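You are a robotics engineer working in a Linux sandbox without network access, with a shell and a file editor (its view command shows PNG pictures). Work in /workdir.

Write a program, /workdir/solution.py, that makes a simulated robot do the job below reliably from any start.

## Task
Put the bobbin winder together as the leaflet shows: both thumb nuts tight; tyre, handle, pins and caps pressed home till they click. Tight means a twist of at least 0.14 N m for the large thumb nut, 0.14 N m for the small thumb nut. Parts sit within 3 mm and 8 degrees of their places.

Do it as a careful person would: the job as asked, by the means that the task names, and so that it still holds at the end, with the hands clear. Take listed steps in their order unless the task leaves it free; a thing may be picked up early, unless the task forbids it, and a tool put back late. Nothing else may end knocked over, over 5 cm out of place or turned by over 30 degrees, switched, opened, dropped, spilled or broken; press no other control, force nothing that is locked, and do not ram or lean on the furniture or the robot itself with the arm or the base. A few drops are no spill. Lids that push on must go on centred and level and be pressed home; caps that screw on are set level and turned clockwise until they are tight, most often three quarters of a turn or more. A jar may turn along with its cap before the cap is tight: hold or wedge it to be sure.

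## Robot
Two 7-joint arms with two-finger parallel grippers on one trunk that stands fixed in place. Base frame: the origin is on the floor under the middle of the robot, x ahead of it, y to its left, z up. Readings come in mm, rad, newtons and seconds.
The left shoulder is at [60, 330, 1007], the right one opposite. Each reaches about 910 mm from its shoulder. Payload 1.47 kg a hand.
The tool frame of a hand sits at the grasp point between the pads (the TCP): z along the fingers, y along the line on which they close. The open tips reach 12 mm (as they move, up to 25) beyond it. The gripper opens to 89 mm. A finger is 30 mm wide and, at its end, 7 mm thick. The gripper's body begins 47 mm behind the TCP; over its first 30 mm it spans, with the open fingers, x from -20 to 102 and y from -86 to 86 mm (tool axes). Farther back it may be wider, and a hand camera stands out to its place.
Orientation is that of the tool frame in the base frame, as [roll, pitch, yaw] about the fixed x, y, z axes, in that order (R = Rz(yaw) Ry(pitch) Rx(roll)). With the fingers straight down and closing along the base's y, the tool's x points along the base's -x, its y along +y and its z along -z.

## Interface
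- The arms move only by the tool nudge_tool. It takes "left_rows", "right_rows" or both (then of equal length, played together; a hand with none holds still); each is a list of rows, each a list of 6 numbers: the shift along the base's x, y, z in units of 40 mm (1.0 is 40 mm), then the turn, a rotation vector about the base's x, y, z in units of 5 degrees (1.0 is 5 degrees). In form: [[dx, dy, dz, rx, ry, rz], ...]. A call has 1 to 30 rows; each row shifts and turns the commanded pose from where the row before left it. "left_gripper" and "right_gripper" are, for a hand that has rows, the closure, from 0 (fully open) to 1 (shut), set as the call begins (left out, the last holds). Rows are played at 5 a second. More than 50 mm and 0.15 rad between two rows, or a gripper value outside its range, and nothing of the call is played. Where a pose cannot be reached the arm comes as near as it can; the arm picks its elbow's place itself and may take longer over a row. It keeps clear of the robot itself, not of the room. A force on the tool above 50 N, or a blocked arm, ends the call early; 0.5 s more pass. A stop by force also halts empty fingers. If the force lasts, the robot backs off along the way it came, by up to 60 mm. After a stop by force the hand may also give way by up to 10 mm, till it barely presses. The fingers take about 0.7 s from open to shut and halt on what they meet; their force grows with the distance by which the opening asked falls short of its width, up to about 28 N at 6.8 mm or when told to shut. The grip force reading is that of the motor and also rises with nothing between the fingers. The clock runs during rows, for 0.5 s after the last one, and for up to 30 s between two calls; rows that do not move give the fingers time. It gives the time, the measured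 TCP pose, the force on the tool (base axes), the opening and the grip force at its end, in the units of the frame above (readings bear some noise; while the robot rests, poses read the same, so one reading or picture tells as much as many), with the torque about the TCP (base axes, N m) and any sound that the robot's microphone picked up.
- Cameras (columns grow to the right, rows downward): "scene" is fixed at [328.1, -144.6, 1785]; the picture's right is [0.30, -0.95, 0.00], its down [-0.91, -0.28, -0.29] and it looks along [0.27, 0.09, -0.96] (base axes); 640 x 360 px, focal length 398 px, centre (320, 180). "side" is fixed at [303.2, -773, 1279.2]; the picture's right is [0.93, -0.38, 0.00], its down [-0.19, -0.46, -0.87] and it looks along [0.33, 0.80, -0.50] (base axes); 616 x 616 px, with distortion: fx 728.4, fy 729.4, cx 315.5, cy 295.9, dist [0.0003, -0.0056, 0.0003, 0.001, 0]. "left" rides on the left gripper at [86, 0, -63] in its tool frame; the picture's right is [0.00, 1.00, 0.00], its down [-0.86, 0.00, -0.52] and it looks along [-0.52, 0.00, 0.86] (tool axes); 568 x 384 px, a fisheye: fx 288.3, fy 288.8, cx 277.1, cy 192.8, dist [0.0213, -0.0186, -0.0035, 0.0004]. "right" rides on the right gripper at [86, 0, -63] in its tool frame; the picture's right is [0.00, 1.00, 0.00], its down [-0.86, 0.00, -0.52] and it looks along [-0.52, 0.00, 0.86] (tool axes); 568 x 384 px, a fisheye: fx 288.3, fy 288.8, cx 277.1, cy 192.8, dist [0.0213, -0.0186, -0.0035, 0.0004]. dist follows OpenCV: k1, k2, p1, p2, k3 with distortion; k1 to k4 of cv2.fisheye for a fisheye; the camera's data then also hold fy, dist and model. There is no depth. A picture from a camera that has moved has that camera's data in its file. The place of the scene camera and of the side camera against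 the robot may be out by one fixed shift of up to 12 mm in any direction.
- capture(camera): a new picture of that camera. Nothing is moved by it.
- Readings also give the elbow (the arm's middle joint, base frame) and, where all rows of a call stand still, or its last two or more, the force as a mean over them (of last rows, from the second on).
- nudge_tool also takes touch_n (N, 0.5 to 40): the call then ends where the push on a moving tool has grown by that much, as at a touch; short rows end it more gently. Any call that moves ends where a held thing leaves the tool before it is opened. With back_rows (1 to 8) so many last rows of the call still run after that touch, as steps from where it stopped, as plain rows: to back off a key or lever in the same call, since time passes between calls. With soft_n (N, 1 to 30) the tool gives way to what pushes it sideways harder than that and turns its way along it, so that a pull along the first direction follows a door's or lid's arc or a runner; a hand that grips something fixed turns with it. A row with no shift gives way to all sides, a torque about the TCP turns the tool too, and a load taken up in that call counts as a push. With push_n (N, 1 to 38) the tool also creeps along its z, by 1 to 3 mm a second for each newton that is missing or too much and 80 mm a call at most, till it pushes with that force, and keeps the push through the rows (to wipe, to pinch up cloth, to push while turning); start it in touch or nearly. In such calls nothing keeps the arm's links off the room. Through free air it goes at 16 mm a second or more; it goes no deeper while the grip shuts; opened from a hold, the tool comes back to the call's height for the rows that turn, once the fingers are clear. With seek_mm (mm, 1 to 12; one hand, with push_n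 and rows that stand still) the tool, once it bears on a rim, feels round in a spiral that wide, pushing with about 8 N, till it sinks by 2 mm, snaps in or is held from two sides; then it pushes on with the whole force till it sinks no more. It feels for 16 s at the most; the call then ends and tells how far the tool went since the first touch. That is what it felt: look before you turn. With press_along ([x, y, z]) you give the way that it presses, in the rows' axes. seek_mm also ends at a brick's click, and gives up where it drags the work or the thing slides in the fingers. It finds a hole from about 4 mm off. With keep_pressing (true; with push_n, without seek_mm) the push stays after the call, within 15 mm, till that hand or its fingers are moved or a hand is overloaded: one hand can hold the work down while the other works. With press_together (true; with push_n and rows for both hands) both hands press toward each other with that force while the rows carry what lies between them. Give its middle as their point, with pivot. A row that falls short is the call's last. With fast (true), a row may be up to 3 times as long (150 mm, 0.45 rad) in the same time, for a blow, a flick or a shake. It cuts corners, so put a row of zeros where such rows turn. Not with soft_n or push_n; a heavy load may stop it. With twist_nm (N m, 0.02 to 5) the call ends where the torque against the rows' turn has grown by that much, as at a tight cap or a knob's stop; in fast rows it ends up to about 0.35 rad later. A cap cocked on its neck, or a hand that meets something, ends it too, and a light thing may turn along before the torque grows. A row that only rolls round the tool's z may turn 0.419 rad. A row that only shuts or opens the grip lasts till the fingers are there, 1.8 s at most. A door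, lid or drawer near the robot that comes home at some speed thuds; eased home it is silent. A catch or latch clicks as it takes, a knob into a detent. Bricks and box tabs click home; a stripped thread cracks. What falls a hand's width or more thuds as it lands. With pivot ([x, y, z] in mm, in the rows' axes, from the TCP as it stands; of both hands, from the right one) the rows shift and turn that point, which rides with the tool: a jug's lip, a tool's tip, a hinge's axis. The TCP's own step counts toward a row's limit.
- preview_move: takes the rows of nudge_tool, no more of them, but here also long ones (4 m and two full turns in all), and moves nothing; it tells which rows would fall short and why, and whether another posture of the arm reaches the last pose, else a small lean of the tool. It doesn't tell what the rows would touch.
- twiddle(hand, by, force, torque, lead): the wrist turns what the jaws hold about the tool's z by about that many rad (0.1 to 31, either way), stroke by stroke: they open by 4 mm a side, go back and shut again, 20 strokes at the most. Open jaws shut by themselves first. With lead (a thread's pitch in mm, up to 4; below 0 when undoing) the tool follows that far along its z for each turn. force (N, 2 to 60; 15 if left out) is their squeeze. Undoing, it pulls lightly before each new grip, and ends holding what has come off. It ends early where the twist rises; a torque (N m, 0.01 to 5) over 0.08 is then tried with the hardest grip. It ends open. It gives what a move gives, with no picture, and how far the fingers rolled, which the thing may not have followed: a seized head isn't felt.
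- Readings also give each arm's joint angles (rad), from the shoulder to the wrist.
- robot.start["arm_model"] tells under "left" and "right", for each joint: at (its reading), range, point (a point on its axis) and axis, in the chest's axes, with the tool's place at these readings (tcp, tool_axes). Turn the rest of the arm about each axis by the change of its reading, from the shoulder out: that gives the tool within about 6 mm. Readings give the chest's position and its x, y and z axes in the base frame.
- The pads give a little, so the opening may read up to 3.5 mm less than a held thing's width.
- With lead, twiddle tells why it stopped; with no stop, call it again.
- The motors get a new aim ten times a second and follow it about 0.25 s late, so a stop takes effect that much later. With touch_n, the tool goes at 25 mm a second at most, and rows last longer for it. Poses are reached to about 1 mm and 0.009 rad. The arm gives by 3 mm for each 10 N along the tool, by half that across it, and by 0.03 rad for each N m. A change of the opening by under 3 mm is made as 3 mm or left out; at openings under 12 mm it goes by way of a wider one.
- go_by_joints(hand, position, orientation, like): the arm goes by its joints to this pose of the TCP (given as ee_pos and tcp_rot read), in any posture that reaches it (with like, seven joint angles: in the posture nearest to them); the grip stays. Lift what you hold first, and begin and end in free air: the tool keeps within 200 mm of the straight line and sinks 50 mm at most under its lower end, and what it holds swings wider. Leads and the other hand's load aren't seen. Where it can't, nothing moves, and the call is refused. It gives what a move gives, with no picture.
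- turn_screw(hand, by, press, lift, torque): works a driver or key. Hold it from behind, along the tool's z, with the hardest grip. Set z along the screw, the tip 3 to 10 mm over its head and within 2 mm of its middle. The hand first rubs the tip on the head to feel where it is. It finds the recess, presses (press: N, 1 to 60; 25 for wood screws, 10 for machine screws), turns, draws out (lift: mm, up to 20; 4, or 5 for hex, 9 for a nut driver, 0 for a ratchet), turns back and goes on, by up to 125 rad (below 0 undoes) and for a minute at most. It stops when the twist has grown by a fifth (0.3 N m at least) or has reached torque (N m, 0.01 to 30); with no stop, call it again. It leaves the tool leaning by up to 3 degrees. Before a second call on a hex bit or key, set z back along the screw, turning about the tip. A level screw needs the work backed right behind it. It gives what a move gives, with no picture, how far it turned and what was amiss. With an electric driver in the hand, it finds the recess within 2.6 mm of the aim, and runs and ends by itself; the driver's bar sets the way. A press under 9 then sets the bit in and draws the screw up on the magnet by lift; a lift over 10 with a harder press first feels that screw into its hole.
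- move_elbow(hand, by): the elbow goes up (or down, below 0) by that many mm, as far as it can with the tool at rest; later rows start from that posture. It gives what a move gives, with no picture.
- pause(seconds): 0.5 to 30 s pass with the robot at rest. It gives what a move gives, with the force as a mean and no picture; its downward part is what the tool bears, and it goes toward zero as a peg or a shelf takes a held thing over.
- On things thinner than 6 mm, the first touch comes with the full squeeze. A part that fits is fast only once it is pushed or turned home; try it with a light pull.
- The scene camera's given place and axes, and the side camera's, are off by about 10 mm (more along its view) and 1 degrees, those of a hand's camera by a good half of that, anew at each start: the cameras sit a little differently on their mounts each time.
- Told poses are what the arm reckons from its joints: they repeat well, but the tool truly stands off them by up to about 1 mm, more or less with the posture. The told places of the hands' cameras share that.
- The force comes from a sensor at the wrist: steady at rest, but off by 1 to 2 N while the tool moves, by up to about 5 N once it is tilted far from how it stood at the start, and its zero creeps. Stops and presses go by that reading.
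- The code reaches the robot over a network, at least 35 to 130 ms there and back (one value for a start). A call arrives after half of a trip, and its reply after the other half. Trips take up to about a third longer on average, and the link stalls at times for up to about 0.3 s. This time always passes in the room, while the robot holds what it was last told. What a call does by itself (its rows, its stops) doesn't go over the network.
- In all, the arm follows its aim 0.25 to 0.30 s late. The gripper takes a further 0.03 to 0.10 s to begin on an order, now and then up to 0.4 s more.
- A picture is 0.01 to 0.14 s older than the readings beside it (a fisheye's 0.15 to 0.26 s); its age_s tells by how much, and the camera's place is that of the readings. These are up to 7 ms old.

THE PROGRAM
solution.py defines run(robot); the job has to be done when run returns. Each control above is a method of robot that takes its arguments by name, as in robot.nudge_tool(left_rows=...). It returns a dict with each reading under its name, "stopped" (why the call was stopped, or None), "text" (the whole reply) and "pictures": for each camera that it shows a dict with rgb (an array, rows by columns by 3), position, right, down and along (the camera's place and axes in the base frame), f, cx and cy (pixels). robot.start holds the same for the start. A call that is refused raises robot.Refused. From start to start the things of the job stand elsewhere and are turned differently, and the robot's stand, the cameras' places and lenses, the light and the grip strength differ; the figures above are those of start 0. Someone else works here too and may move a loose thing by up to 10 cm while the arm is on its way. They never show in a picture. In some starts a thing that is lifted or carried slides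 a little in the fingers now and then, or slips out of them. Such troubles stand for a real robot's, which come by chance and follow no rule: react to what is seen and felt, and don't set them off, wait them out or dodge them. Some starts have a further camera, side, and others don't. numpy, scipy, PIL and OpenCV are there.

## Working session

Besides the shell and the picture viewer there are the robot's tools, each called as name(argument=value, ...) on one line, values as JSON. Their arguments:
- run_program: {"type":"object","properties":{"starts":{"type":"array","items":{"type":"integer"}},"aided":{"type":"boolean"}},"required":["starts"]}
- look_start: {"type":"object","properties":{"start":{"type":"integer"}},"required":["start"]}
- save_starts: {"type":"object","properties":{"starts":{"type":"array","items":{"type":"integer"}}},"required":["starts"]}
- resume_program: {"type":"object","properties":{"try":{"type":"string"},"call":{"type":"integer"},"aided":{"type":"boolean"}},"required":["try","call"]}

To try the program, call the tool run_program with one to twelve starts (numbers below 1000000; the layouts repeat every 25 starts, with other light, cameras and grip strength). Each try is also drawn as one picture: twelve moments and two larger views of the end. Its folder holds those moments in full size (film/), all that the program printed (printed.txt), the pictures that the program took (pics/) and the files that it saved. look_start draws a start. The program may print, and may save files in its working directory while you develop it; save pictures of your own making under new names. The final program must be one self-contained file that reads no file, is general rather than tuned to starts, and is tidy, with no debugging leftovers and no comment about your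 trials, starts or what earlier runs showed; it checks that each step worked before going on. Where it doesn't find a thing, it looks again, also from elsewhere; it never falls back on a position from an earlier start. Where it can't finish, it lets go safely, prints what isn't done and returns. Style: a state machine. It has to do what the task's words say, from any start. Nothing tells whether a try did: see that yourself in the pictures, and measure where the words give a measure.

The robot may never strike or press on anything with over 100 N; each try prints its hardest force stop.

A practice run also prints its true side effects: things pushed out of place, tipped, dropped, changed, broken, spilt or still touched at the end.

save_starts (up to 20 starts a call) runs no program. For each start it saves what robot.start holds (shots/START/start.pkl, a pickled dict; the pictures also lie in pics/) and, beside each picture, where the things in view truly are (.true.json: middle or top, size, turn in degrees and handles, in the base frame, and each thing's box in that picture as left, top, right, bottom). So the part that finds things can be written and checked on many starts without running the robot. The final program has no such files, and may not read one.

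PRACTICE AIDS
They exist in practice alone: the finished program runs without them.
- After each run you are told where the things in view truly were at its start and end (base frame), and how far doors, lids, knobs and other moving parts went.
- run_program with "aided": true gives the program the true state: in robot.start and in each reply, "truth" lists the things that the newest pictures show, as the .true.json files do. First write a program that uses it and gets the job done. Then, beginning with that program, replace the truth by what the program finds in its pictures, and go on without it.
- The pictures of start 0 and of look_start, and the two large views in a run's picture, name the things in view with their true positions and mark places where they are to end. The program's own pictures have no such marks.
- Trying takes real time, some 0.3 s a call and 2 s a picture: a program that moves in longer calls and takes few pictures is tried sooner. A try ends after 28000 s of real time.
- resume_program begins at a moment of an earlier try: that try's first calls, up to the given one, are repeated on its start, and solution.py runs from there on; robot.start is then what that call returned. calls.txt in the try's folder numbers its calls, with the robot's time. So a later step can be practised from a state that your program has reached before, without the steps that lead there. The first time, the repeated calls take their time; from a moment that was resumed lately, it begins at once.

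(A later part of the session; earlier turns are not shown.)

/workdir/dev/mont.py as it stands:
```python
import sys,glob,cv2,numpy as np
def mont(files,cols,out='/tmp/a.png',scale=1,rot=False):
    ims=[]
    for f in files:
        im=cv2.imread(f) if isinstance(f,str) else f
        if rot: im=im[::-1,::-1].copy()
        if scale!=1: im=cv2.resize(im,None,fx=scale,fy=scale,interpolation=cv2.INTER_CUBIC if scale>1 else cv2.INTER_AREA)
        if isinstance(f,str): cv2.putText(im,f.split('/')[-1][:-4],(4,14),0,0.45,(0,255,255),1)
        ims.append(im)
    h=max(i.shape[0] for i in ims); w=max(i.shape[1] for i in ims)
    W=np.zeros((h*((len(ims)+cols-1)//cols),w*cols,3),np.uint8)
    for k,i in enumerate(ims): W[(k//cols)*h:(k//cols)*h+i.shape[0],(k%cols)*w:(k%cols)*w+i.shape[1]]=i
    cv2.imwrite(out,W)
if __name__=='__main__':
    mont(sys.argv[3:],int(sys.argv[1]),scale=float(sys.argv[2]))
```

View /tmp/a.png

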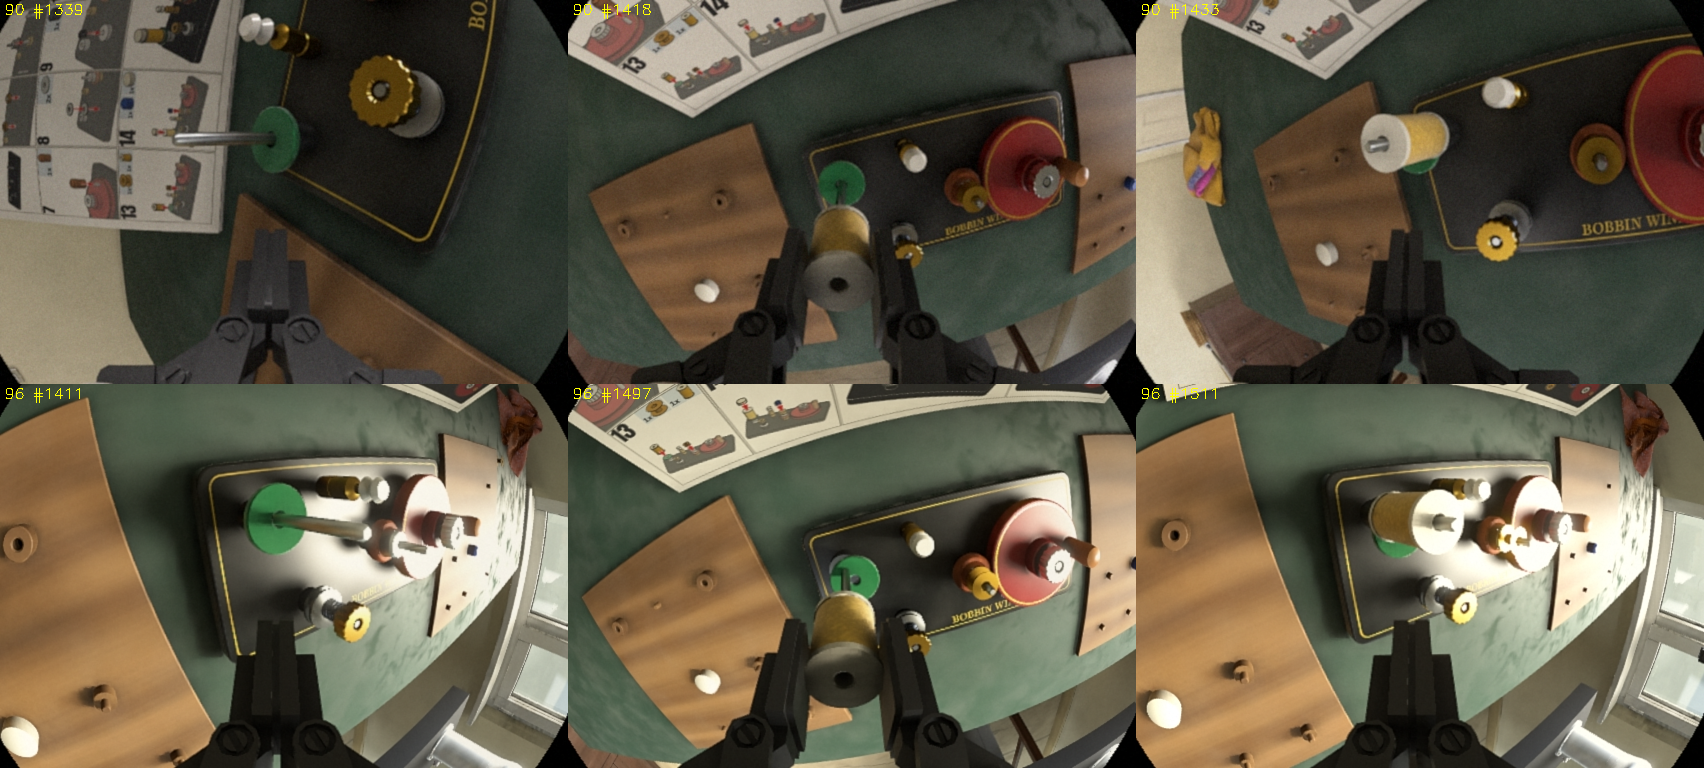

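```bash
cd /workdir && sed -n 305,362p src/s80_job.py; cat src/s25_parts.py
```

```text
    def plan(self):
        if not self.spend('moves', MOST_MOVES):
            return State.LEAVE
        body = self.target.body
        planner = self.planner(body)
        hindrance = self.hindrance(planner)
        if hindrance:
            self.errands.append(hindrance)
            return State.INSPECT
        if self.target in self.errands:
            self.errands.remove(self.target)
            self.carry = planner.aside()
            return State.PICK if self.carry else State.INSPECT
        seat = self.room.seat_of(self.step)
        self.carry = planner.first_carry(replace(seat, centre=seat.centre + UP * SEAT_SLACK))
        if not self.carry:
            raise Setback(f'there is no way to grip the {body.kind.name}')
        return State.PICK

    def hindrance(self, planner):
        """A loose neighbour that lies on the target or keeps the fingers from it, or None."""
        body = planner.body
        near = [find for find in self.finds if find.body in self.room.loose and find.body is not body
                and find not in self.errands and not self.count[find.kind]
                and norm(find.body.centre - body.centre) < body.shape.size + find.body.shape.size + 35]
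        own = Relief(body.centre, 150, np.inf)
        own.heights[own.cells(body.points())] = body.centre[2]
        gains = {find: 10.0 * np.any(find.body.points()[:, 2] > own.under(find.body.points()) + 3) for find in near}
        cost = planner.grasp_cost() if near else 0
        if cost > 7:
            gains = {find: max(gain, cost - planner.grasp_cost([find.body])) for find, gain in gains.items()}
        worst = max(gains, key=gains.get, default=None)
        if worst is None or gains[worst] < 3:
            return None
        self.count[worst.kind] += 1
        return worst

    def pick(self):
        take = self.carry.take
        arm, body = self.use(take.arm), take.body
        log('  carry %.1f grip %.1f' % (self.carry.cost, take.grip.cost), take, self.carry.put)  #DEV
        arm.travel(take.pose.shifted(UP * HOVER), self.room, take.opening)
        patch = Patch(arm.look(), body.centre, body.shape.size + 10)
        fit = refine(body.shape, [patch], Fit(body.centre, body.axis), spread=(1.2, 1.2, 0.3), lean=0.5)
        show(patch, body.shape, fit, 'hover'); log('   hover', fit.centre - body.centre, '%.2f %.0f' % (fit.match, fit.evidence))  #DEV
        if fit.match < 0.16 and fit.evidence < -4:
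            raise Setback(f'the {body.kind.name} is no longer there')
        shift = (fit.centre - body.centre) * [1, 1, 0] * np.clip(fit.match / 0.15 - 1, 0, 1)
        pose = take.pose.shifted(shift)
        arm.descend(pose, 4)
        if not arm.is_at(pose, 2.5):
            raise Setback(f'the fingers met something on their way to the {body.kind.name}')
        arm.grip(take.grip.width, body.kind.name)
        arm.held = replace(body, centre=body.centre + shift).moved(arm.pose.inverse())
        arm.held.centre[1], arm.held.axis = 0, unit(arm.held.axis * ([0, 1, 0] if take.grip.endwise else [1, 0, 1]))
        self.replace_find(self.target, None)
        arm.rise(HOVER, pace=8)
        on_base = (np.abs(self.room.base.into(self.carry.put.body.centre)[:2]) < BASE_HALF).all()
from s20_shape import *
# ----------------------------------------------------------------------------
# The kit
# ----------------------------------------------------------------------------


class Colour(Enum):
    """The logarithms of red and of blue over green, against the black of the base, and how much they vary."""

    STEEL = (0.0, -0.02, 0.14)
    CREAM = (-0.02, -0.06, 0.12)
    DARK = (-0.05, 0.07, 0.19)
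    BRASS = (0.22, -0.75, 0.25)
    RED = (0.98, -0.04, 0.28)
    ORANGE = (0.52, -0.29, 0.13)
    BEECH = (0.40, -0.34, 0.11)
    BOARD = (0.25, -0.26, 0.13)
    GREEN = (-0.73, -0.41, 0.25)
    BLUE = (-0.24, 0.61, 0.25)

    def likeness(self, hue):
        return np.exp(-0.5 * ((hue - np.float32(self.value[:2])) ** 2).sum(-1) / self.value[2] ** 2)


@dataclass(eq=False)
class Kind:
    """A kind of part: its shape, the stretch of its height that may be gripped, and its colours."""

    name: str
    shape: Shape
    band: tuple
    colours: tuple
    reversible: bool = False
    push_face: tuple = None     # height of the face that is pressed, and the opening of the jaws for it
    stem: float = 0.0           # width of a stem above that face, by which the jaws keep the part upright


def mirrored(half, height):
    """A profile whose upper half mirrors this lower half."""
    return Shape(half + [(r, height - z) for r, z in reversed(half)])


def rod(radius, height, chamfer):
    return Shape([(0, 0), (radius, 0), (radius, height - chamfer), (radius - chamfer, height), (0, height)])


def tube(bore, radius, height):
    return mirrored([(bore, 0), (radius, 0)], height)


SPACER = Kind('spacer', tube(4.3, 9.9, 10), (0.7, 9.3), (Colour.BRASS,), True)
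SPINDLE = Kind('bobbin spindle', Shape([(4.4, 0), (13, 0), (13, 2), (10, 2), (10, 19.7), (8.5, 21.2), (2.4, 21.2),
                                        (2.4, 42.2), (1.7, 43), (0, 43), (0, 17), (4.4, 17)]),
               (4, 19.7), (Colour.STEEL,))
TYRE = Kind('rubber tyre', mirrored([(10.1, 0), (13.8, 0), (15, 2.2)], 9), (2.2, 6.8), (Colour.ORANGE,), True, (9, 22))
WHEEL = Kind('drive wheel', Shape([(4.2, 0), (10, 0), (10, 1), (44, 1), (45, 2), (45, 11), (44, 12), (14.8, 12),
                                   (14.8, 24), (4.2, 24)]), (14, 24), (Colour.RED,))
LARGE_NUT = Kind('large thumb nut', Shape([(3.8, 0), (8, 0), (8, 4), (12.9, 4), (12.9, 14), (3.8, 14)]),
                 (4, 14), (Colour.STEEL,))
HANDLE = Kind('crank handle', Shape([(2.8, 0), (8, 0), (8, 13.5), (9, 26), (8, 33), (4, 36), (0, 36), (0, 15),
                                     (2.8, 15)]), (17, 31), (Colour.BEECH,), False, (36, 0))
DISC = Kind('tension disc', mirrored([(3.6, 0), (6, 0), (13, 1.3)], 5), (1.3, 3.7), (Colour.STEEL,), True)
SPRING = Kind('tension spring', tube(4.7, 6.5, 12), (0, 12), (Colour.DARK,), True)
SMALL_NUT = Kind('small thumb nut', Shape([(3.1, 0), (7, 0), (7, 3.3), (10.8, 3.3), (10.8, 13), (3.1, 13)]),
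                 (3.3, 13), (Colour.BRASS,))
SPOOL_PIN = Kind('spool pin', Shape([(0, 0), (1.8, 0), (2.5, 0.8), (2.5, 12), (11, 12), (11, 22), (2.5, 22),
                                     (2.5, 78), (1.7, 79), (0, 79)]), (12, 22), (Colour.STEEL,), False, (22, 14), 5)
GUIDE = Kind('thread guide', Shape([(0, 0), (1.5, 0), (2.2, 0.8), (2.2, 11.7), (7, 11.7), (7, 26.7), (2.8, 29.2),
                                    (2.8, 33.7), (4, 33.7), (7, 36.2), (4.8, 40.2), (7, 44.2), (4.5, 47.7),
                                    (0, 47.7)]), (11.7, 26.7), (Colour.BRASS, Colour.CREAM), False, (47.7, 0))
FELT = Kind('felt pad', tube(3.9, 16.8, 4), (0, 4), (Colour.GREEN,), True)
BOBBIN = Kind('brass bobbin', mirrored([(2.9, 0), (10, 0), (10, 0.8), (3.7, 0.8)], 12), (0, 12), (Colour.BRASS,), True)
SPOOL = Kind('cotton spool', mirrored([(3.4, 0), (14.1, 0), (14.1, 3.2), (13.1, 3.2)], 43), (28, 43),
             (Colour.CREAM, Colour.BRASS), True)
BOBBIN_CAP = Kind('bobbin cap', Shape([(2.6, 0), (8, 0), (8, 11.7), (5, 15), (0, 15), (0, 10), (2.6, 10)]),
                  (0, 11.7), (Colour.BLUE,), False, (15, 0))
SPOOL_CAP = Kind('spool cap', Shape([(2.6, 0), (13.1, 0), (13.1, 10.4), (0, 10.4), (0, 8), (2.6, 8)]),
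                 (0, 10.4), (Colour.CREAM,), False, (10.4, 0))

CRANK_PIN = rod(2.5, 14, 0.7)
CRANK_RADIUS = 33.0
WHEEL_FACE = 12.0

# What stands on the base, in the frame of its top.
WHEEL_POST, SPINDLE_POST, TENSION_POST = (0.0, -60.0), (0.1, 0.6), (-32.0, 58.0)
GUIDE_SOCKET, SPOOL_SOCKET = (40.0, 40.0), (30.0, 92.0)
CRANK_HEADING = -90.0
CRANK_POST = tuple(WHEEL_POST + CRANK_RADIUS * level(CRANK_HEADING)[:2])
FIXTURES = {
    WHEEL_POST: rod(4, 47.2, 1.2),
    SPINDLE_POST: rod(4, 25.6, 1.2),
    TENSION_POST: Shape([(0, 0), (8.8, 0), (8.8, 10), (3, 10), (3, 42.4), (2.1, 43.4), (0, 43.4)]),
    GUIDE_SOCKET: Shape([(2.6, 0), (7, 0), (7, 11.6), (6.4, 12.2), (2.6, 12.2)]),
    SPOOL_SOCKET: Shape([(3.1, 0), (9, 0), (9, 11.5), (8.4, 12.1), (3.1, 12.1)]),
}


class Finish(Enum):
    REST = auto()
    CLICK = auto()
    SCREW = auto()


@dataclass(eq=False)
class Step:
    """Where a part goes: the heights of its foot over the base as it first meets its place, and when it is home."""

    kind: Kind
    post: tuple
    entry: float
    seat: float
    finish: Finish = Finish.REST
    pitch: float = 0.0


LEAFLET = (
    Step(SPACER, SPINDLE_POST, 25.6, 0),
    Step(SPACER, WHEEL_POST, 47.2, 0),
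    Step(SPINDLE, SPINDLE_POST, 25.6, 10),
    Step(TYRE, SPINDLE_POST, 31.2, 12.3, Finish.CLICK),
    Step(WHEEL, WHEEL_POST, 47.2, 10),
    Step(LARGE_NUT, WHEEL_POST, 47.2, 34, Finish.SCREW, 1.25),
    Step(HANDLE, CRANK_POST, 36, 22, Finish.CLICK),
    Step(DISC, TENSION_POST, 43.4, 10),
    Step(DISC, TENSION_POST, 43.4, 15),
    Step(SPRING, TENSION_POST, 43.4, 20),
    Step(SMALL_NUT, TENSION_POST, 43.4, 32, Finish.SCREW, 1.0),
    Step(SPOOL_PIN, SPOOL_SOCKET, 12.1, 0, Finish.CLICK),
    Step(GUIDE, GUIDE_SOCKET, 12.2, 0.5, Finish.CLICK),
    Step(FELT, SPOOL_SOCKET, 79, 22),
    Step(BOBBIN, SPINDLE_POST, 53, 31.2),
    Step(SPOOL, SPOOL_SOCKET, 79, 26),
    Step(BOBBIN_CAP, SPINDLE_POST, 53, 43.2, Finish.CLICK),
    Step(SPOOL_CAP, SPOOL_SOCKET, 79, 69, Finish.CLICK),
)
KINDS = tuple(dict.fromkeys(step.kind for step in LEAFLET))  #DEV
```

```bash
cd /workdir && cat dev/vs.py; cat dev/harness.py; python dev/log.py 57:96 1380 1512 | cut -c1-200
```

```text
import sys,glob,cv2,numpy as np; sys.path.insert(0,'/workdir/dev')
from mont import mont
# usage: vs.py COLS SCALE RUN:START n n n ...   (hand views nearest to these calls, turned upright)
ims=[]
for a in sys.argv[3:]:
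    if ':' in a: r,k=a.split(':'); fs=sorted(glob.glob('/workdir/runs/%03d_start%s/v/*.png'%(int(r),k))); continue
    f=min(fs,key=lambda s:abs(int(s[-8:-4])-int(a))); im=cv2.imread(f); s=float(sys.argv[2]); im=cv2.resize(im,None,fx=s,fy=s,interpolation=cv2.INTER_AREA)
    cv2.putText(im,k+' #'+f[-8:-4],(4,14),0,0.5,(0,255,255),1); ims.append(im)
mont(ims,int(sys.argv[1]))
import sys,os,glob,pickle,time,traceback; sys.path[:0]=['/workdir/src','/workdir/dev']
import s10_geom, s80_job
from s80_job import *
from draw import overlay
from mont import mont
np.set_printoptions(precision=2,suppress=True,linewidth=250,legacy='1.25')
SINGLE={('k',k.name):k for k in KINDS}; SINGLE.update({('s',k.name):k.shape for k in KINDS}); SINGLE.update({('t',i):s for i,s in enumerate(LEAFLET)})
SINGLE.update({('f',i):s for i,s in enumerate([*FIXTURES.values(),PEG,SOCKET,BOSS])})
IDS={id(v):k for k,v in SINGLE.items()}
class Pk(pickle.Pickler):
    def persistent_id(s,o):
        if id(o) in IDS: return IDS[id(o)]
        if isinstance(o,Spy): return ('robot',0)
    def reducer_override(s,o):
        if isinstance(o,View): d=dict(vars(o)); d['rgb']=None; d['mask']=None; return (revive,(d,))
        return NotImplemented
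def revive(d):
    v=View.__new__(View); v.__dict__.update(d); f=glob.glob(WHERE[0]+'/../'+v.file+'.png'); v.rgb=cv2.imread(f[0])[...,::-1].copy() if f else None; return v
WHERE=['.']
def dump(o,f): Pk(open(f,'wb')).dump(o)
def load(f,robot=None):
    WHERE[0]=os.path.dirname(os.path.abspath(f))
    u=pickle.Unpickler(open(f,'rb')); u.persistent_load=lambda k:robot if k[0]=='robot' else SINGLE[k]; return u.load()
def rundir(run,k=None): return glob.glob('/workdir/runs/%03d_start%s/'%(int(run),'*' if k is None else k))[0]
def st_repr(st):
    z=st.pose.rot[:,2]; return '[%s l%.0f to%.0f y%.0f %s o%.0f c%.1f]'%(st.arm.side[0],angle(z,-UP),wrap(heading(z)-st.arm.joints.azimuth(st.pose.p)),np.degrees(np.arcsin(st.pose.rot[2,1])),'top' if st.pose.rot[2,0]>=0 else 'low',st.opening,st.cost)
Stance.__repr__=st_repr
class Spy:
    def __init__(s,robot,n=0): s.robot=robot; s.start=robot.start; s.Refused=robot.Refused; s.n=n; s.job=None; s.clock=0; s.truth={}
    def do(s,name,a):
        try: return getattr(s.robot,name)(**a)
        except s.Refused as e: print('    REFUSED',name,e); raise
    def __getattr__(s,name):
        def call(**a):
            r=s.do(name,a); s.n+=1; s.clock=r.get('clock',s.clock)
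            ex=' '.join(l for l in r['text'].split('\n') if l and not l.startswith(('left_','right_','clock','chest','left joints','right joints')))
            ex=re.sub(r"stops so far: \d+(, the hardest at \d+ N)? ?","",ex); ex=ex.replace('the force on the tool changed by as much as was asked','TOUCH').split('; the commanded')[0][:200]
            if name=='nudge_tool':
                h='left' if 'left_rows' in a else 'right'; opts={k:v for k,v in a.items() if k in('touch_n','push_n','twist_nm')}
                if opts or ex or a.get(h+'_gripper')==1 or abs(r[h+'_wrist_force'][2])>4.5:
                    arm=[x for x in s.job.arms if x.side==h][0]; P=Pose(np.array(r[h+'_ee_pos'])+arm.offset,Rotation.from_euler('xyz',r[h+'_tcp_rot']).as_matrix())
                    w=s.job.room.base.into(arm.held.moved(P).foot if arm.held else P.p) if s.job.room else P.p
                    print('    #%d'%s.n,'foot' if arm.held else 'tcp',w.round(1),'F',np.round(r[h+'_wrist_force'],1),'w',r[h+'_gripper_width'],opts or '',ex)
            elif ex and name!='capture': print('    #%d'%s.n,name,ex)
            return r
        return call
def play(robot,frm=None,call=None,until=None,edit=None):
    sys.stdout=open('out.txt','w',1); spy=Spy(robot,call or 0); ims=[]; t0=time.process_time(); os.makedirs('ck',exist_ok=True)
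    if frm is None: job,state=Job(spy),State.CALIBRATE
    else:
        job,state=load(sorted(glob.glob(rundir(*frm)+'ck/%04d_*.pkl'%call))[0],spy)
        for a in job.arms: a.read(robot.start); vars(a).setdefault("lost",None)
    spy.job=job
    look=Arm.look
    os.makedirs('v',exist_ok=True)
    def looking(a): v=look(a); v.file='v/%04d'%spy.n; cv2.imwrite(v.file+'.png',v.rgb[...,::-1]); return v
    Arm.look=looking
    def show_(patch,shape,fit,text,extra=''):
        ims.append(overlay(patch,[(shape,fit)],170,'%d %s %s\n%s'%(spy.n,text,'%.2f'%fit.match if hasattr(fit,'match') else '',extra))); mont(ims,10,'fits.png')
    def state_(job,state):
        print('%s #%d %s t=%.0f cpu=%.0f'%(state.name,spy.n,job.steps[0].kind.name if job.steps else '',spy.clock,time.process_time()-t0))
        if not glob.glob('ck/%04d_*'%spy.n): dump((job,state),'ck/%04d_%s.pkl'%(spy.n,state.name))
        if until and until(job,state): raise SystemExit
    def error_(e):
        if not isinstance(e,Setback): traceback.print_exc(file=sys.stdout); raise SystemExit
    def fs(f): return ' '.join('%s:%.0f'%(k.name.replace(' ','_'),s.score) for k,s in f.sightings.items())
    def survey_(job,views):
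        dump((job.room,views),'ck/survey_%04d.pkl'%spy.n)
        for f in job.finds:
            if f.kind or f.best.score>12: print('   find',f.kind and f.kind.name,f.body.centre.round(),'tilt %.0f'%angle(f.body.axis,UP),fs(f))
    def inspect_(job,old,new,views):
        dump((job.room,old,views,job.steps),'ck/inspect_%04d.pkl'%spy.n)
        if new:
            s=new.sightings.get(old.body.kind,new.best); b=s.body; print('   seen',b.kind.name,b.centre.round(1),'moved',(b.centre-old.body.centre).round(1),'tilt %.0f hd %.0f m %.2f c %.2f'%(angle(b.axis,UP),heading(b.axis),s.match,s.colour),fs(new))
        else: b=old.body; print('   nothing at',b.kind.name,b.centre.round())
        for v in views: show_(Patch(v,b.centre,b.shape.size+10),b.shape,b,'insp',b.kind.name)
    def verify_(job,seat,seen,views):
        dump((job.room,job.step,seat,views),'ck/verify_%04d.pkl'%spy.n)
        for v in views: show_(Patch(v,seat.centre,seat.shape.size+10),seat.shape,seen.body,'ver %.2f'%seen.match,seat.kind.name)
    HOOKS.update(log=print,show=show_,state=state_,error=error_,survey=survey_,inspect=inspect_,verify=verify_)
    if edit: state=edit(job,state) or state
    try: job.run(state)
    except SystemExit: pass
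    print('END t=%.0f cpu=%.0f'%(spy.clock,time.process_time()-t0))
PLAN #1380 felt pad t=1896
PICK #1380 felt pad t=1896
 carry 0.4 grip 0.3 [l l10 to4 y0 top o42 c0.1] [l l10 to-3 y0 top o42 c0.1]
 hover [-0.01 -0.52 -0.03] 0.48 32
FIT #1391 felt pad t=1911
 carried 10 lift 33 off 1.1 dq [-0.03 -0.02 0.07 -0.03 -0.06 0.05 0.03] None
 base 61 [735.79 90.54 755.52] 0.13
 held [-0.13 0.1 -0.41] 1.3 m 0.51 slid [-1.58 0.41 -2.35] 0.3 m 0.56
VERIFY #1404 felt pad t=1931
 base 49 [735.87 90.63 755.52] 0.14
 on post [(-0.3, 1, 0.5, 0.65), (-0.3, 1, 0.5, 0.65)]
 tip [1.76 -0.08 -0.08] 0.44
Fitted: felt pad
INSPECT #1417 brass bobbin t=1945
 seen brass bobbin [806.3 -331.9 745.5] moved [-0.4 0.1 0.1] tilt 0 hd -148 m 0.69 c 0.35 brass_bobbin:66
PLAN #1432 brass bobbin t=1963
PICK #1432 brass bobbin t=1963
 carry 3.2 grip 1.6 [r l25 to0 y-0 top o28 c0.9] [r l25 to-2 y0 top o28 c0.7]
 hover [0.61 0.14 0.02] 0.69 61
FIT #1443 brass bobbin t=1979
 carried 26 lift 31 off 1.3 dq [-0.07 -0.01 0.13 -0.03 -0.15 0.04 0.06] None
 base 82 [736.1 90.48 755.52] -0.14
 held [-0.1 -0.42 -0.13] 0.7 m 0.55 slid [-0.98 -0.76 -2.36] 0.5 m 0.58
VERIFY #1454 brass bobbin t=1997
 base 74 [736.48 90.94 755.52] 0.17
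 on post [(0.0, 0, 0.63, 0.53), (0.0, 0, 0.63, 0.53)]
Fitted: brass bobbin
INSPECT #1469 cotton spool t=2016
 seen cotton spool [771.3 370.7 769.4] moved [-0.1 -0.2 0.4] tilt 0 hd -122 m 0.55 c 0.68 cotton_spool:67
PLAN #1482 cotton spool t=2030
PICK #1482 cotton spool t=2030
 carry 0.2 grip 0.0 [l l10 to-3 y-0 top o36 c0.1] [l l10 to-3 y0 top o36 c0.1]
 hover [0.42 -0.18 0.01] 0.54 60
FIT #1492 cotton spool t=2043
 carried 13 lift 21 off 1.5 dq [-0.03 0. 0.06 -0.06 -0.05 0.07 0.02] None
 base 56 [736.04 90.54 755.52] 0.16
 held [0.04 -0.45 -0.57] 0.3 m 0.61 slid [-0.5 -0.32 -1.41] 0.5 m 0.65
 #1503 foot [30.2 91.8 25.7] F [0.8 0.1 0.9] w 27.7 t4 TOUCH
VERIFY #1505 cotton spool t=2063
 base 56 [735.97 90.6 755.52] 0.16
 on post [(-0.3, 1, 0.54, 0.7), (-0.3, 1, 0.54, 0.7)]
 tip [0.51 0.02 -0.01] 0.29
 felt [(1.0, 0.1, -17, 0.32), (9.5, 0.55, 19, 0.66)]
Fitted: cotton spool
```

```bash
cd /workdir && ls runs/057_start96/ runs/057_start96/v | tail -40 | tr '\n' ' '; sed -n '1390,1512p' runs/057_start96/calls.txt | cut -c1-150 | head -60; ls runs/057_start96/film
```

```text
1312.png 1319.png 1325.png 1334.png 1343.png 1362.png 1369.png 1374.png 1380.png 1387.png 1396.png 1411.png 1417.png 1426.png 1432.png 1439.png 1447.png 1463.png 1469.png 1476.png 1482.png 1488.png 1497.png 1511.png 1515.png 1524.png 1530.png 1539.png 1547.png 1571.png 1575.png 1578.png 1592.png 1598.png 1603.png 1609.png 1615.png 1624.png 1641.png 1646.png 1390 1909.6 s nudge_tool
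1391 1911.4 s nudge_tool
1392 1914.0 s nudge_tool
1393 1915.0 s go_by_joints
1394 1915.9 s nudge_tool
1395 1917.0 s pause
1396 1917.0 s capture
1397 1918.5 s nudge_tool
1398 1919.4 s nudge_tool
1399 1921.4 s nudge_tool
1400 1922.6 s nudge_tool
1401 1926.0 s nudge_tool
1402 1928.6 s nudge_tool
1403 1929.6 s nudge_tool
1404 1931.0 s nudge_tool
1405 1932.4 s nudge_tool
1406 1933.6 s nudge_tool
1407 1934.8 s go_by_joints
1408 1936.6 s go_by_joints
1409 1937.8 s go_by_joints
1410 1938.9 s pause
1411 1938.9 s capture
1412 1939.8 s nudge_tool
1413 1941.3 s go_by_joints
1414 1942.8 s go_by_joints
1415 1943.6 s nudge_tool
1416 1944.7 s pause
1417 1944.7 s capture
1418 1946.3 s nudge_tool
1419 1947.9 s go_by_joints
1420 1949.3 s go_by_joints
1421 1950.8 s go_by_joints
1422 1952.3 s go_by_joints
1423 1954.5 s go_by_joints
1424 1956.3 s nudge_tool
1425 1957.3 s pause
1426 1957.4 s capture
1427 1958.6 s nudge_tool
1428 1959.9 s go_by_joints
1429 1961.1 s go_by_joints
1430 1962.4 s nudge_tool
1431 1963.4 s pause
1432 1963.5 s capture
1433 1965.5 s nudge_tool
1434 1966.5 s nudge_tool
1435 1968.1 s go_by_joints
1436 1969.5 s go_by_joints
1437 1970.5 s nudge_tool
1438 1971.7 s pause
1439 1971.7 s capture
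1440 1974.0 s nudge_tool
1441 1976.2 s nudge_tool
1442 1977.2 s nudge_tool
1443 1979.0 s nudge_tool
1444 1984.8 s nudge_tool
1445 1985.8 s nudge_tool
1446 1986.8 s pause
1447 1986.9 s capture
1448 1988.3 s nudge_tool
1449 1989.1 s nudge_tool
00_0s.png
01_47s.png
02_117s.png
03_185s.png
04_314s.png
05_598s.png
06_740s.png
07_1011s.png
08_1244s.png
09_1529s.png
10_2084s.png
11_2249s.png
```

```bash
cd /workdir && cat src/s50_find.py | sed -n 250,363p; cat src/s60_arm.py
```

```text
    def body(self):
        return self.sightings.get(self.kind, self.best).body

    def claim(self, kind):
        """How well it passes for this kind: 1 for a clear sighting that no other kind beats."""
        score = self.sightings[kind].score if kind in self.sightings else 0.0
        return self.trust * score / max(self.best.score, CLEAR_SCORE)


def gather(sightings, room):
    """Puts sightings of the same thing together, and leaves out those of what is on the base already."""
    finds = []
    for seen in sorted((seen for seen in sightings if seen and seen.score > LEAST_SCORE), key=lambda seen: -seen.score):
        if not any(overlap(body, seen.body) for body in room.mounted()):
            find = next((find for find in finds if overlap(find.best.body, seen.body)), None)
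            if find is None:
                finds.append(Find({seen.body.kind: seen}))
            else:
                find.sightings.setdefault(seen.body.kind, seen)
    return finds


def identify(finds, kinds):
    """Shares out the kinds, one for each part that is still loose, in the way that suits the finds best."""
    claims = np.array([[find.claim(kind) for kind in kinds] for find in finds]).reshape(len(finds), len(kinds))
    for find in finds:
        find.kind = None
    for row, col in zip(*linear_sum_assignment(-claims)):
        finds[row].kind = kinds[col] if claims[row, col] > 0 else None


def find_parts(views, mosaic, area, room, kinds):
    """Looks for these kinds at the most striking places first, and farther down the list for those still wanting."""
    ground = room.relief(room.base.p, TABLE_HALF, without=room.loose)
    sightings, finds, wanting = [], [], list(dict.fromkeys(kinds))
    for first, last in ((0, 14), (14, 40), (40, 100)):
        sightings += [sight_at(kind, spot, views, room, ground)
                      for kind in wanting for spot in mosaic.peaks(kind, area)[first:last]]
        finds = gather(sightings, room)
        identify(finds, kinds)
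        wanting = [kind for kind in wanting
                   if sum(find.kind is kind and find.claim(kind) > 0.85 for find in finds) < kinds.count(kind)]
    return finds


def find_again(find, views, room, kinds):
    """What close views show where the find was, tried as every kind of a like colour; None if nothing is there."""
    old = find.body
    spot = old.centre + old.shape.balance * old.axis
    ground = room.relief(spot, 150, without=room.loose)
    alike = [kind for kind in dict.fromkeys(kinds)
             if kind in find.sightings or set(kind.colours) & set(old.kind.colours)]
    sightings = []
    for kind in alike:
        patches = patches_at(views, room, spot, kind.shape.size + abs(kind.shape.balance) + 30)
        if len(patches) > 1:
            before = [seen.body for seen in find.sightings.values() if seen.body.kind is kind]
            sightings += [sight(kind, patches, spot, 14, ground), settle(kind, patches, before, ground)]
    others = [body for body in room.loose if body is not old]
    fresh = [new for new in gather(sightings, room) if not any(overlap(new.best.body, body) for body in others)]
    return min(fresh, default=None,
               key=lambda new: norm(new.best.body.centre - old.centre) / 4 - new.claim(old.kind) * 10)


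def find_crank(wheel, views, with_handle, offsets):
    """The wheel's crank as it is best seen, at one of these angles from where it was thought to be, and the match."""
    patches = [Patch(view, wheel.centre, 65) for view in views]
    start = across(wheel.axis)[0] if wheel.crank is None else wheel.crank
    shape = HANDLE.shape if with_handle else CRANK_PIN
    fits = []
    for offset in offsets:
        crank = turn(wheel.axis * offset) @ start
        foot = replace(wheel, crank=crank).crank_pin().foot
        fits.append((crank, judge(shape, patches, foot + wheel.axis * shape.height / 2, wheel.axis).match))
    return max(fits, key=lambda fit: fit[1])


def find_on_post(step, seat, views):
    """The best sighting of the step's part anywhere between its seat and the top of its post."""
    way = step.entry - step.seat
    patches = [Patch(view, seat.centre + UP * way / 2, seat.shape.size + way / 2 + 8) for view in views]
    fits = [refine(seat.shape, patches, Fit(seat.centre + UP * lift, UP), (1.8, 1.2, 1.0, 0.8), (0.7, 0.7, 1.5), 1.0)
            for lift in np.arange(0, way + 2, 2.5)]
    if step.finish is Finish.CLICK:
        axes = [level(yaw) * sind(tilt) + UP * cosd(tilt) for tilt in (3.5, 7, 10.5) for yaw in range(0, 360, 30)]
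        fits += [refine(seat.shape, patches, Fit(seat.foot + UP * 4 + axis * seat.shape.height / 2, axis),
                        (1.8, 1.2, 1.0, 0.8), (1.0, 1.0, 1.5), 2.0) for axis in axes]
    found = [Sighting(replace(seat, centre=fit.centre, axis=fit.axis), fit.match, colour_share(seat.kind, patches, fit),
                      fit.evidence + 6) for fit in fits]
    log('   on post', [(round(s.body.centre[2] - seat.centre[2], 1), round(angle(s.body.axis, UP)), round(s.match, 2), round(s.colour, 2)) for s in found[:1] + sorted(found, key=lambda s: -s.score)[:1]])  #DEV
    return max(found, key=lambda seen: seen.score * min(seen.colour / 0.35, 1) * (1.3 if seen is found[0] else 1))


def find_pin_tip(pin, bare, views):
    """How far aside the tip of the spool pin is, which has play in its socket; this much of it has to be bare."""
    stem, height = rod(2.5, bare, 0.8), pin.shape.height
    patches = [Patch(view, pin.foot + UP * (height - bare / 2), bare / 2 + 14) for view in views]
    axes = [UP] + [unit(UP + 0.035 * level(yaw)) for yaw in range(0, 360, 60)]
    fit = max((refine(stem, patches, Fit(pin.foot + axis * (height - bare / 2), axis), spread=(1, 1, 0.5), lean=2)
               for axis in axes), key=lambda fit: fit.evidence)
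    log('   tip', fit.centre + fit.axis * bare / 2 - pin.foot - UP * height, '%.2f' % fit.match)  #DEV
    return (fit.centre + fit.axis * bare / 2 - pin.foot) * [1, 1, 0] * (fit.match > 0.25)


def find_felt(felt, spool, views):
    """How far aside the felt is under the spool."""
    patches = [Patch(view, felt.centre, felt.shape.size + 16) for view in views]
    for patch in patches:
        patch.hide(spool.points()[::20])
    shifts = [np.zeros(3)] + [9 * level(yaw) for yaw in range(0, 360, 20)]
    fits = [refine(felt.shape, patches, Fit(felt.centre + shift, UP), spread=(2, 2, 0.3), lean=1) for shift in shifts]
    scores = [(fit.evidence + 6) * min(colour_share(FELT, patches, fit) / 0.5, 1) for fit in fits]
    log('   felt', [(round(norm(fits[i].centre - felt.centre), 1), round(fits[i].match, 2), round(fits[i].evidence), round(colour_share(FELT, patches, fits[i]), 2)) for i in (0, max(range(len(fits)), key=lambda i: scores[i] - 99 * (norm(fits[i].centre - felt.centre) < 5)))])  #DEV
    return (fits[np.argmax(scores)].centre - felt.centre) * [1, 1, 0]
from s50_find import *
# ----------------------------------------------------------------------------
# One arm
# ----------------------------------------------------------------------------

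CAMERA = np.array([86.0, 0.0, -63.0])
SIGHT = np.array([-0.517, 0.0, 0.856])
LINK_FLOOR = 85.0
CLEARANCE, HOVER = 30.0, 45.0
STRIDE = 0.8    # rad: the most that a joint turns in one go, since the tool may sag on a longer swing
STILL = np.zeros(6)
LIFTS = ((0, 0), (25, 25), (25, 0), (0, 25), (50, 50), (50, 0), (0, 50), (80, 80), (120, 120))   # at each end of a way


class Setback(Exception):
    """A move did not work out as planned."""


class Arm:
    """An arm with its latest readings, its camera, and the part that it holds (in the tool's frame)."""

    def __init__(self, robot, side):
        self.robot, self.side = robot, side
        self.sign = 1 if side == 'left' else -1
        self.joints = Kinematics(robot.start['arm_model'][side], np.array(robot.start['chest position']))
        self.home = Pose(self.joints.shoulder + [340, self.sign * 150, 15], hand_frame(self.sign * 20, 0))
        self.mount = np.zeros(6)
        self.cast = np.zeros(2, np.float32)
        self.offset = np.zeros(3)   # from this arm's own reckoning to the room's
        self.held = self.lost = None
        self.gripping = self.clicked = self.calibrated = False
        self.read(robot.start)

    def read(self, reply):
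        def value(name):
            return np.array(reply[f'{self.side}_{name}'], float)

        self.pose = Pose(value('ee_pos') + self.offset, Rotation.from_euler('xyz', value('tcp_rot')).as_matrix())
        self.angles, self.force, self.torque = value('joint angles'), value('wrist_force'), value('torque')
        self.width = float(value('gripper_width'))
        self.stopped = reply.get('stopped')
        self.clicked |= bool(re.search('heard:.*(snap|click)', reply.get('text', '')))

    def call(self, control, **arguments):
        self.read(getattr(self.robot, control)(**arguments))
        if self.held is not None and (self.width < 3 or 'left the tool' in str(self.stopped)):
            self.lost, self.held = self.load(), None
            raise Setback(f'the {self.lost.kind.name} slipped out of the fingers')

    def play(self, rows, width=None, **options):
        """Plays rows of shifts (mm) and turns (degrees)."""
        options[f'{self.side}_rows'] = (np.array(rows) / [40, 40, 40, 5, 5, 5]).tolist()
        if width is not None:
            options[f'{self.side}_gripper'] = float(np.clip(1 - width / OPEN, 0, 1))
        self.call('nudge_tool', **options)

    def shift(self, by, rotvec=(0, 0, 0), pace=25.0, **options):
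        count = int(np.clip(np.ceil(max(norm(by) / pace, norm(rotvec) / 8)), 1, 30))
        self.play([np.r_[by, rotvec] / count] * count, **options)

    def glide(self, pose, **options):
        """Goes to the pose in a straight line."""
        self.shift(pose.p - self.pose.p, rotvec_of(pose.rot @ self.pose.rot.T), **options)

    def orbit(self, pose, hub):
        """Goes to the pose so that the point which ends at the hub goes straight."""
        pivot = self.pose.rot @ pose.into(hub)
        self.shift(hub - self.pose.p - pivot, rotvec_of(pose.rot @ self.pose.rot.T), pivot=pivot.tolist())

    def descend(self, pose, touch, slow=6.0):
        """Comes down to the pose, the last few millimetres slowly, and stops at a touch."""
        if self.pose.p[2] > pose.p[2] + slow + 1:
            self.glide(pose.shifted(UP * slow), pace=5, touch_n=touch + 2)
            if self.stopped:
                return
        self.glide(pose, pace=1.0, touch_n=touch)

    def bear_down(self, zero, most, floor, anchor=None):
        """Pushes down till a click, this force or this height, and eases off again.

        The outstretched arm yields by about a millimetre for each newton, and outward by a third of that. The tool
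        gives way to side forces, so that the push stays straight, or else keeps near the anchor.
        """
        rot, way = self.pose.rot, np.zeros(6)
        inward = -level(self.joints.azimuth(self.pose.p))
        for count in range(30):
            force = self.force - zero
            if self.clicked or force[2] > most or self.pose.p[2] < floor:
                break
            down = 0 if norm(force[:2]) > 2.5 and count % 3 else min(most + 1 - force[2], 4 if force[2] > 1.5 else 2.5)
            move = 0.3 * force * [1, 1, 0] + down * (0.3 * inward * (force[2] > 1.5) - UP)
            if anchor is not None and force[2] > 3:
                move += np.clip(0.8 * (anchor - self.pose.p), -2, 2) * [1, 1, 0]
            step = np.r_[move, 0.7 * rotvec_of(rot @ self.pose.rot.T)]
            self.shift(step[:3], step[3:], pace=2.5)
            if self.stopped:
                return
            way += step
        share = np.clip((self.force[2] - zero[2]) / max(-way[2], 1), 0, 1)
        if share * way[2] < -1.5:
            self.shift(-share * way[:3], -share * way[3:], pace=6)

    def rise(self, height, pace=12.0):
        """Goes straight up by this much."""
        self.glide_free(self.pose.shifted(UP * height), pace=pace)

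    def glide_free(self, pose, **options):
        """Glides through what should be free air."""
        for _ in range(2):
            self.glide(pose, **options)
            if self.is_at(pose, 5) or self.stopped and 'left the tool' not in self.stopped:
                break
        if not self.is_at(pose, 6):
            raise Setback(f'the {self.side} arm fell short: {self.stopped}')

    def follow(self, way):
        """Goes through these poses, a row for each, as far as the arm gets."""
        rows = [np.r_[b.p - a.p, rotvec_of(b.rot @ a.rot.T)] for a, b in zip(way, way[1:])]
        for first in range(0, len(rows), 30):
            if self.is_at(way[first], 10):
                self.play(rows[first:first + 30])

    def stride(self, pose, angles):
        """Goes to the pose in short swings, which keep to the way of evenly turning joints."""
        count = 2 + int(np.abs(angles - self.angles).max() / STRIDE)
        stops = self.joints.way(self.pose, self.angles, angles, count)[1:-1] + [pose]
        for stop, like in zip(stops, np.linspace(self.angles, angles, count)[1:]):
            self.swing(stop, like)

    def swing(self, pose, angles):
        """Goes to the pose by the joints; if the robot declines, by rows along the same way."""
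        try:
            self.call('go_by_joints', hand=self.side, position=(pose.p - self.offset).tolist(), like=angles.tolist(),
                      orientation=Rotation.from_matrix(pose.rot).as_euler('xyz').tolist())
        except self.robot.Refused:
            self.follow(self.joints.way(self.pose, self.angles, angles, 61))
        if self.stopped or not self.is_at(pose, 15):
            raise Setback(f'the {self.side} arm was stopped on its way: {self.stopped}')

    def open_to(self, width):
        self.held, self.gripping = None, False
        if abs(self.width - width) > 1.5:
            self.play([STILL], width)

    def grip(self, width, name):
        """Shuts the jaws on something that should be this wide."""
        self.gripping = True
        self.play([STILL], 0)
        if not width - 5 < self.width < width + 2.5:
            raise Setback(f'the fingers did not get hold of the {name}')

    def rest(self):
        self.call('pause', seconds=0.5)

    def look(self):
        self.rest()
        picture = self.robot.capture(camera=self.side)['pictures'][self.side]
        picture = {**picture, 'position': picture['position'] + self.offset}
        return View(picture, self.pose, self.width, self.cast).correct(self.mount)

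    def is_at(self, pose, within=3.0):
        return norm(pose.p - self.pose.p) < within and norm(rotvec_of(pose.rot @ self.pose.rot.T)) < within

    def load(self):
        """The held part, in the room's frame."""
        return self.held.moved(self.pose)

    def cloud(self, width=None):
        """Points of the hand and of what it holds, in the tool's frame; also those at this other opening."""
        carried = [] if self.held is None else [self.held.points()[::15]]
        return np.concatenate([*hand_points(self.width), *carried, *([] if width is None else hand_points(width))])

    def posture(self, pose, room):
        return self.joints.posture(pose, room.table + LINK_FLOOR)

    def strain(self, pose, room):
        """How hard it is for the arm to take this pose, and to come to it from above."""
        return max(self.posture(pose.shifted(UP * up), room)[1] for up in (0, HOVER + 20))

    def travel(self, pose, room, width=None):
        """Goes to a pose in free air: straight up if need be, across by the joints, and straight down.

        The jaws are set to the width once they are clear of everything.
        """
        legs = self._set_out(pose, room, width)
        if not legs:
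            self.unwind()
            legs = self._set_out(pose, room, width)
        if not legs:
            raise Setback(f'the {self.side} arm finds no free way')
        if width is not None:
            self.open_to(width)
        for stop, angles in legs:
            if not self.is_at(stop, 2) or np.abs(angles - self.angles).max() > 0.25:
                self.stride(stop, angles)
        if not self.is_at(pose, 1.5):
            self.glide_free(pose)

    def _set_out(self, pose, room, width):
        """Climbs to where a free way to the pose begins, and gives its legs; or None."""
        goal = self.posture(pose, room)[0]
        wide = goal is not None and np.abs(goal - self.angles).max() > STRIDE
        relief, cloud, origin = room.overview(), self.cloud(width), self.pose

        def gap(place):
            return relief.gap(place.out(cloud), 12)

        for clearance, (rise, fall) in itertools.product([2 * CLEARANCE, CLEARANCE] if wide else [CLEARANCE], LIFTS):
            start = origin.shifted(UP * (rise + max(clearance - gap(origin), 0)))
            end = pose.shifted(UP * (fall + max(clearance - gap(pose), 0)))
            if self._legs(start, self.angles, end, room, gap):
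                self.climb(start, room)
                legs = gap(self.pose) > 5 and self._legs(self.pose, self.angles, end, room, gap)
                if legs:
                    return legs
        return None

    def unwind(self):
        """Gets out of a cramped posture: straight up, straight home, and there into the usual posture."""
        self.shift(UP * max(self.home.p[2] - self.pose.p[2], 0))
        self.glide(self.home)
        self.swing(self.home, self.joints.posture(self.home, 0)[0])

    def carry(self, pose, room):
        """Travels with a part: low, straight and at an easy pace, so that it would not fall far or off the table."""
        goal = self.posture(pose, room)[0]
        if goal is not None:
            ends = self.load().centre, pose.out(self.held.centre)
            way = self.joints.way(self.pose, self.angles, goal, 21)
            turning = 20 * max(norm(rotvec_of(b.rot @ a.rot.T)) for a, b in zip(way, way[1:]))
            count = 3 + int(max(norm(ends[1] - ends[0]) / 18, turning / 7.5))
            way = [Pose(centre - place.rot @ self.held.centre, place.rot) for centre, place
                   in zip(np.linspace(*ends, count), self.joints.way(self.pose, self.angles, goal, count))]
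            relief, cloud = room.overview(), self.cloud()
            needs = np.array([max(CLEARANCE - relief.gap(place.out(cloud), 12), 0) for place in way])
            ramps = 20 * np.maximum(np.abs(np.arange(count) - np.arange(count)[:, None]) - 1, 0)
            way = [place.shifted(UP * lift) for place, lift in zip(way, (needs - ramps).max(1))]
            self.climb(way[0], room)
            self.follow(way)
            log('   carried', count, 'lift %.0f' % needs.max(), 'off %.1f' % norm(self.pose.p - way[-1].p), 'dq', self.angles - goal, self.stopped)  #DEV
        self.travel(pose, room)

    def climb(self, pose, room):
        """Goes up to the pose; by the joints if the straight way ends at a joint's stop."""
        if not self.is_at(pose):
            self.glide(pose)
        angles = self.posture(pose, room)[0]
        if not self.is_at(pose, 8) and angles is not None and np.abs(angles - self.angles).max() < 0.8:
            self.swing(pose, angles)

    def _legs(self, start, angles, end, room, gap, splits=2):
        """Stops on a way by the joints that sags little and stays free, or None."""
        goal = self.posture(end, room)[0]
        if goal is None:
            return None
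        way = self.joints.way(start, angles, goal, 25)
        sag = min(start.p[2], end.p[2]) - min(place.p[2] for place in way)
        stray = np.linalg.norm([place.p for place in way] - np.linspace(start.p, end.p, len(way)), axis=1).max()
        if sag < 35 and stray < 150 and min(map(gap, way)) > min(20, gap(start) - 1):
            return [(end, goal)]
        halfway = (start.p + end.p + 2 * way[12].p) / 4
        middle = Pose(np.r_[halfway[:2], max(start.p[2], end.p[2]) + 10], way[12].rot)
        for inward in (0, 50) if splits else ():
            stop = middle.shifted(-inward * level(self.joints.azimuth(middle.p)))
            stop = stop.shifted(UP * max(CLEARANCE - gap(stop), 0))
            first = self._legs(start, angles, stop, room, gap, splits - 1)
            second = first and self._legs(stop, first[-1][1], end, room, gap, splits - 1)
            if second:
                return first + second
        return None


def aimed(point, rot, distance, sight=SIGHT):
    """The tool's pose that has this point on a line of sight of its camera, by default in the picture's middle."""
    return Pose(point - rot @ (CAMERA + distance * sight), rot)
```

```bash
cd /workdir && python dev/vs.py 3 1.0 57:96 1417 1447 1463 1469 1476 1482 1488 1497 1511
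```

```text
(no output)
```

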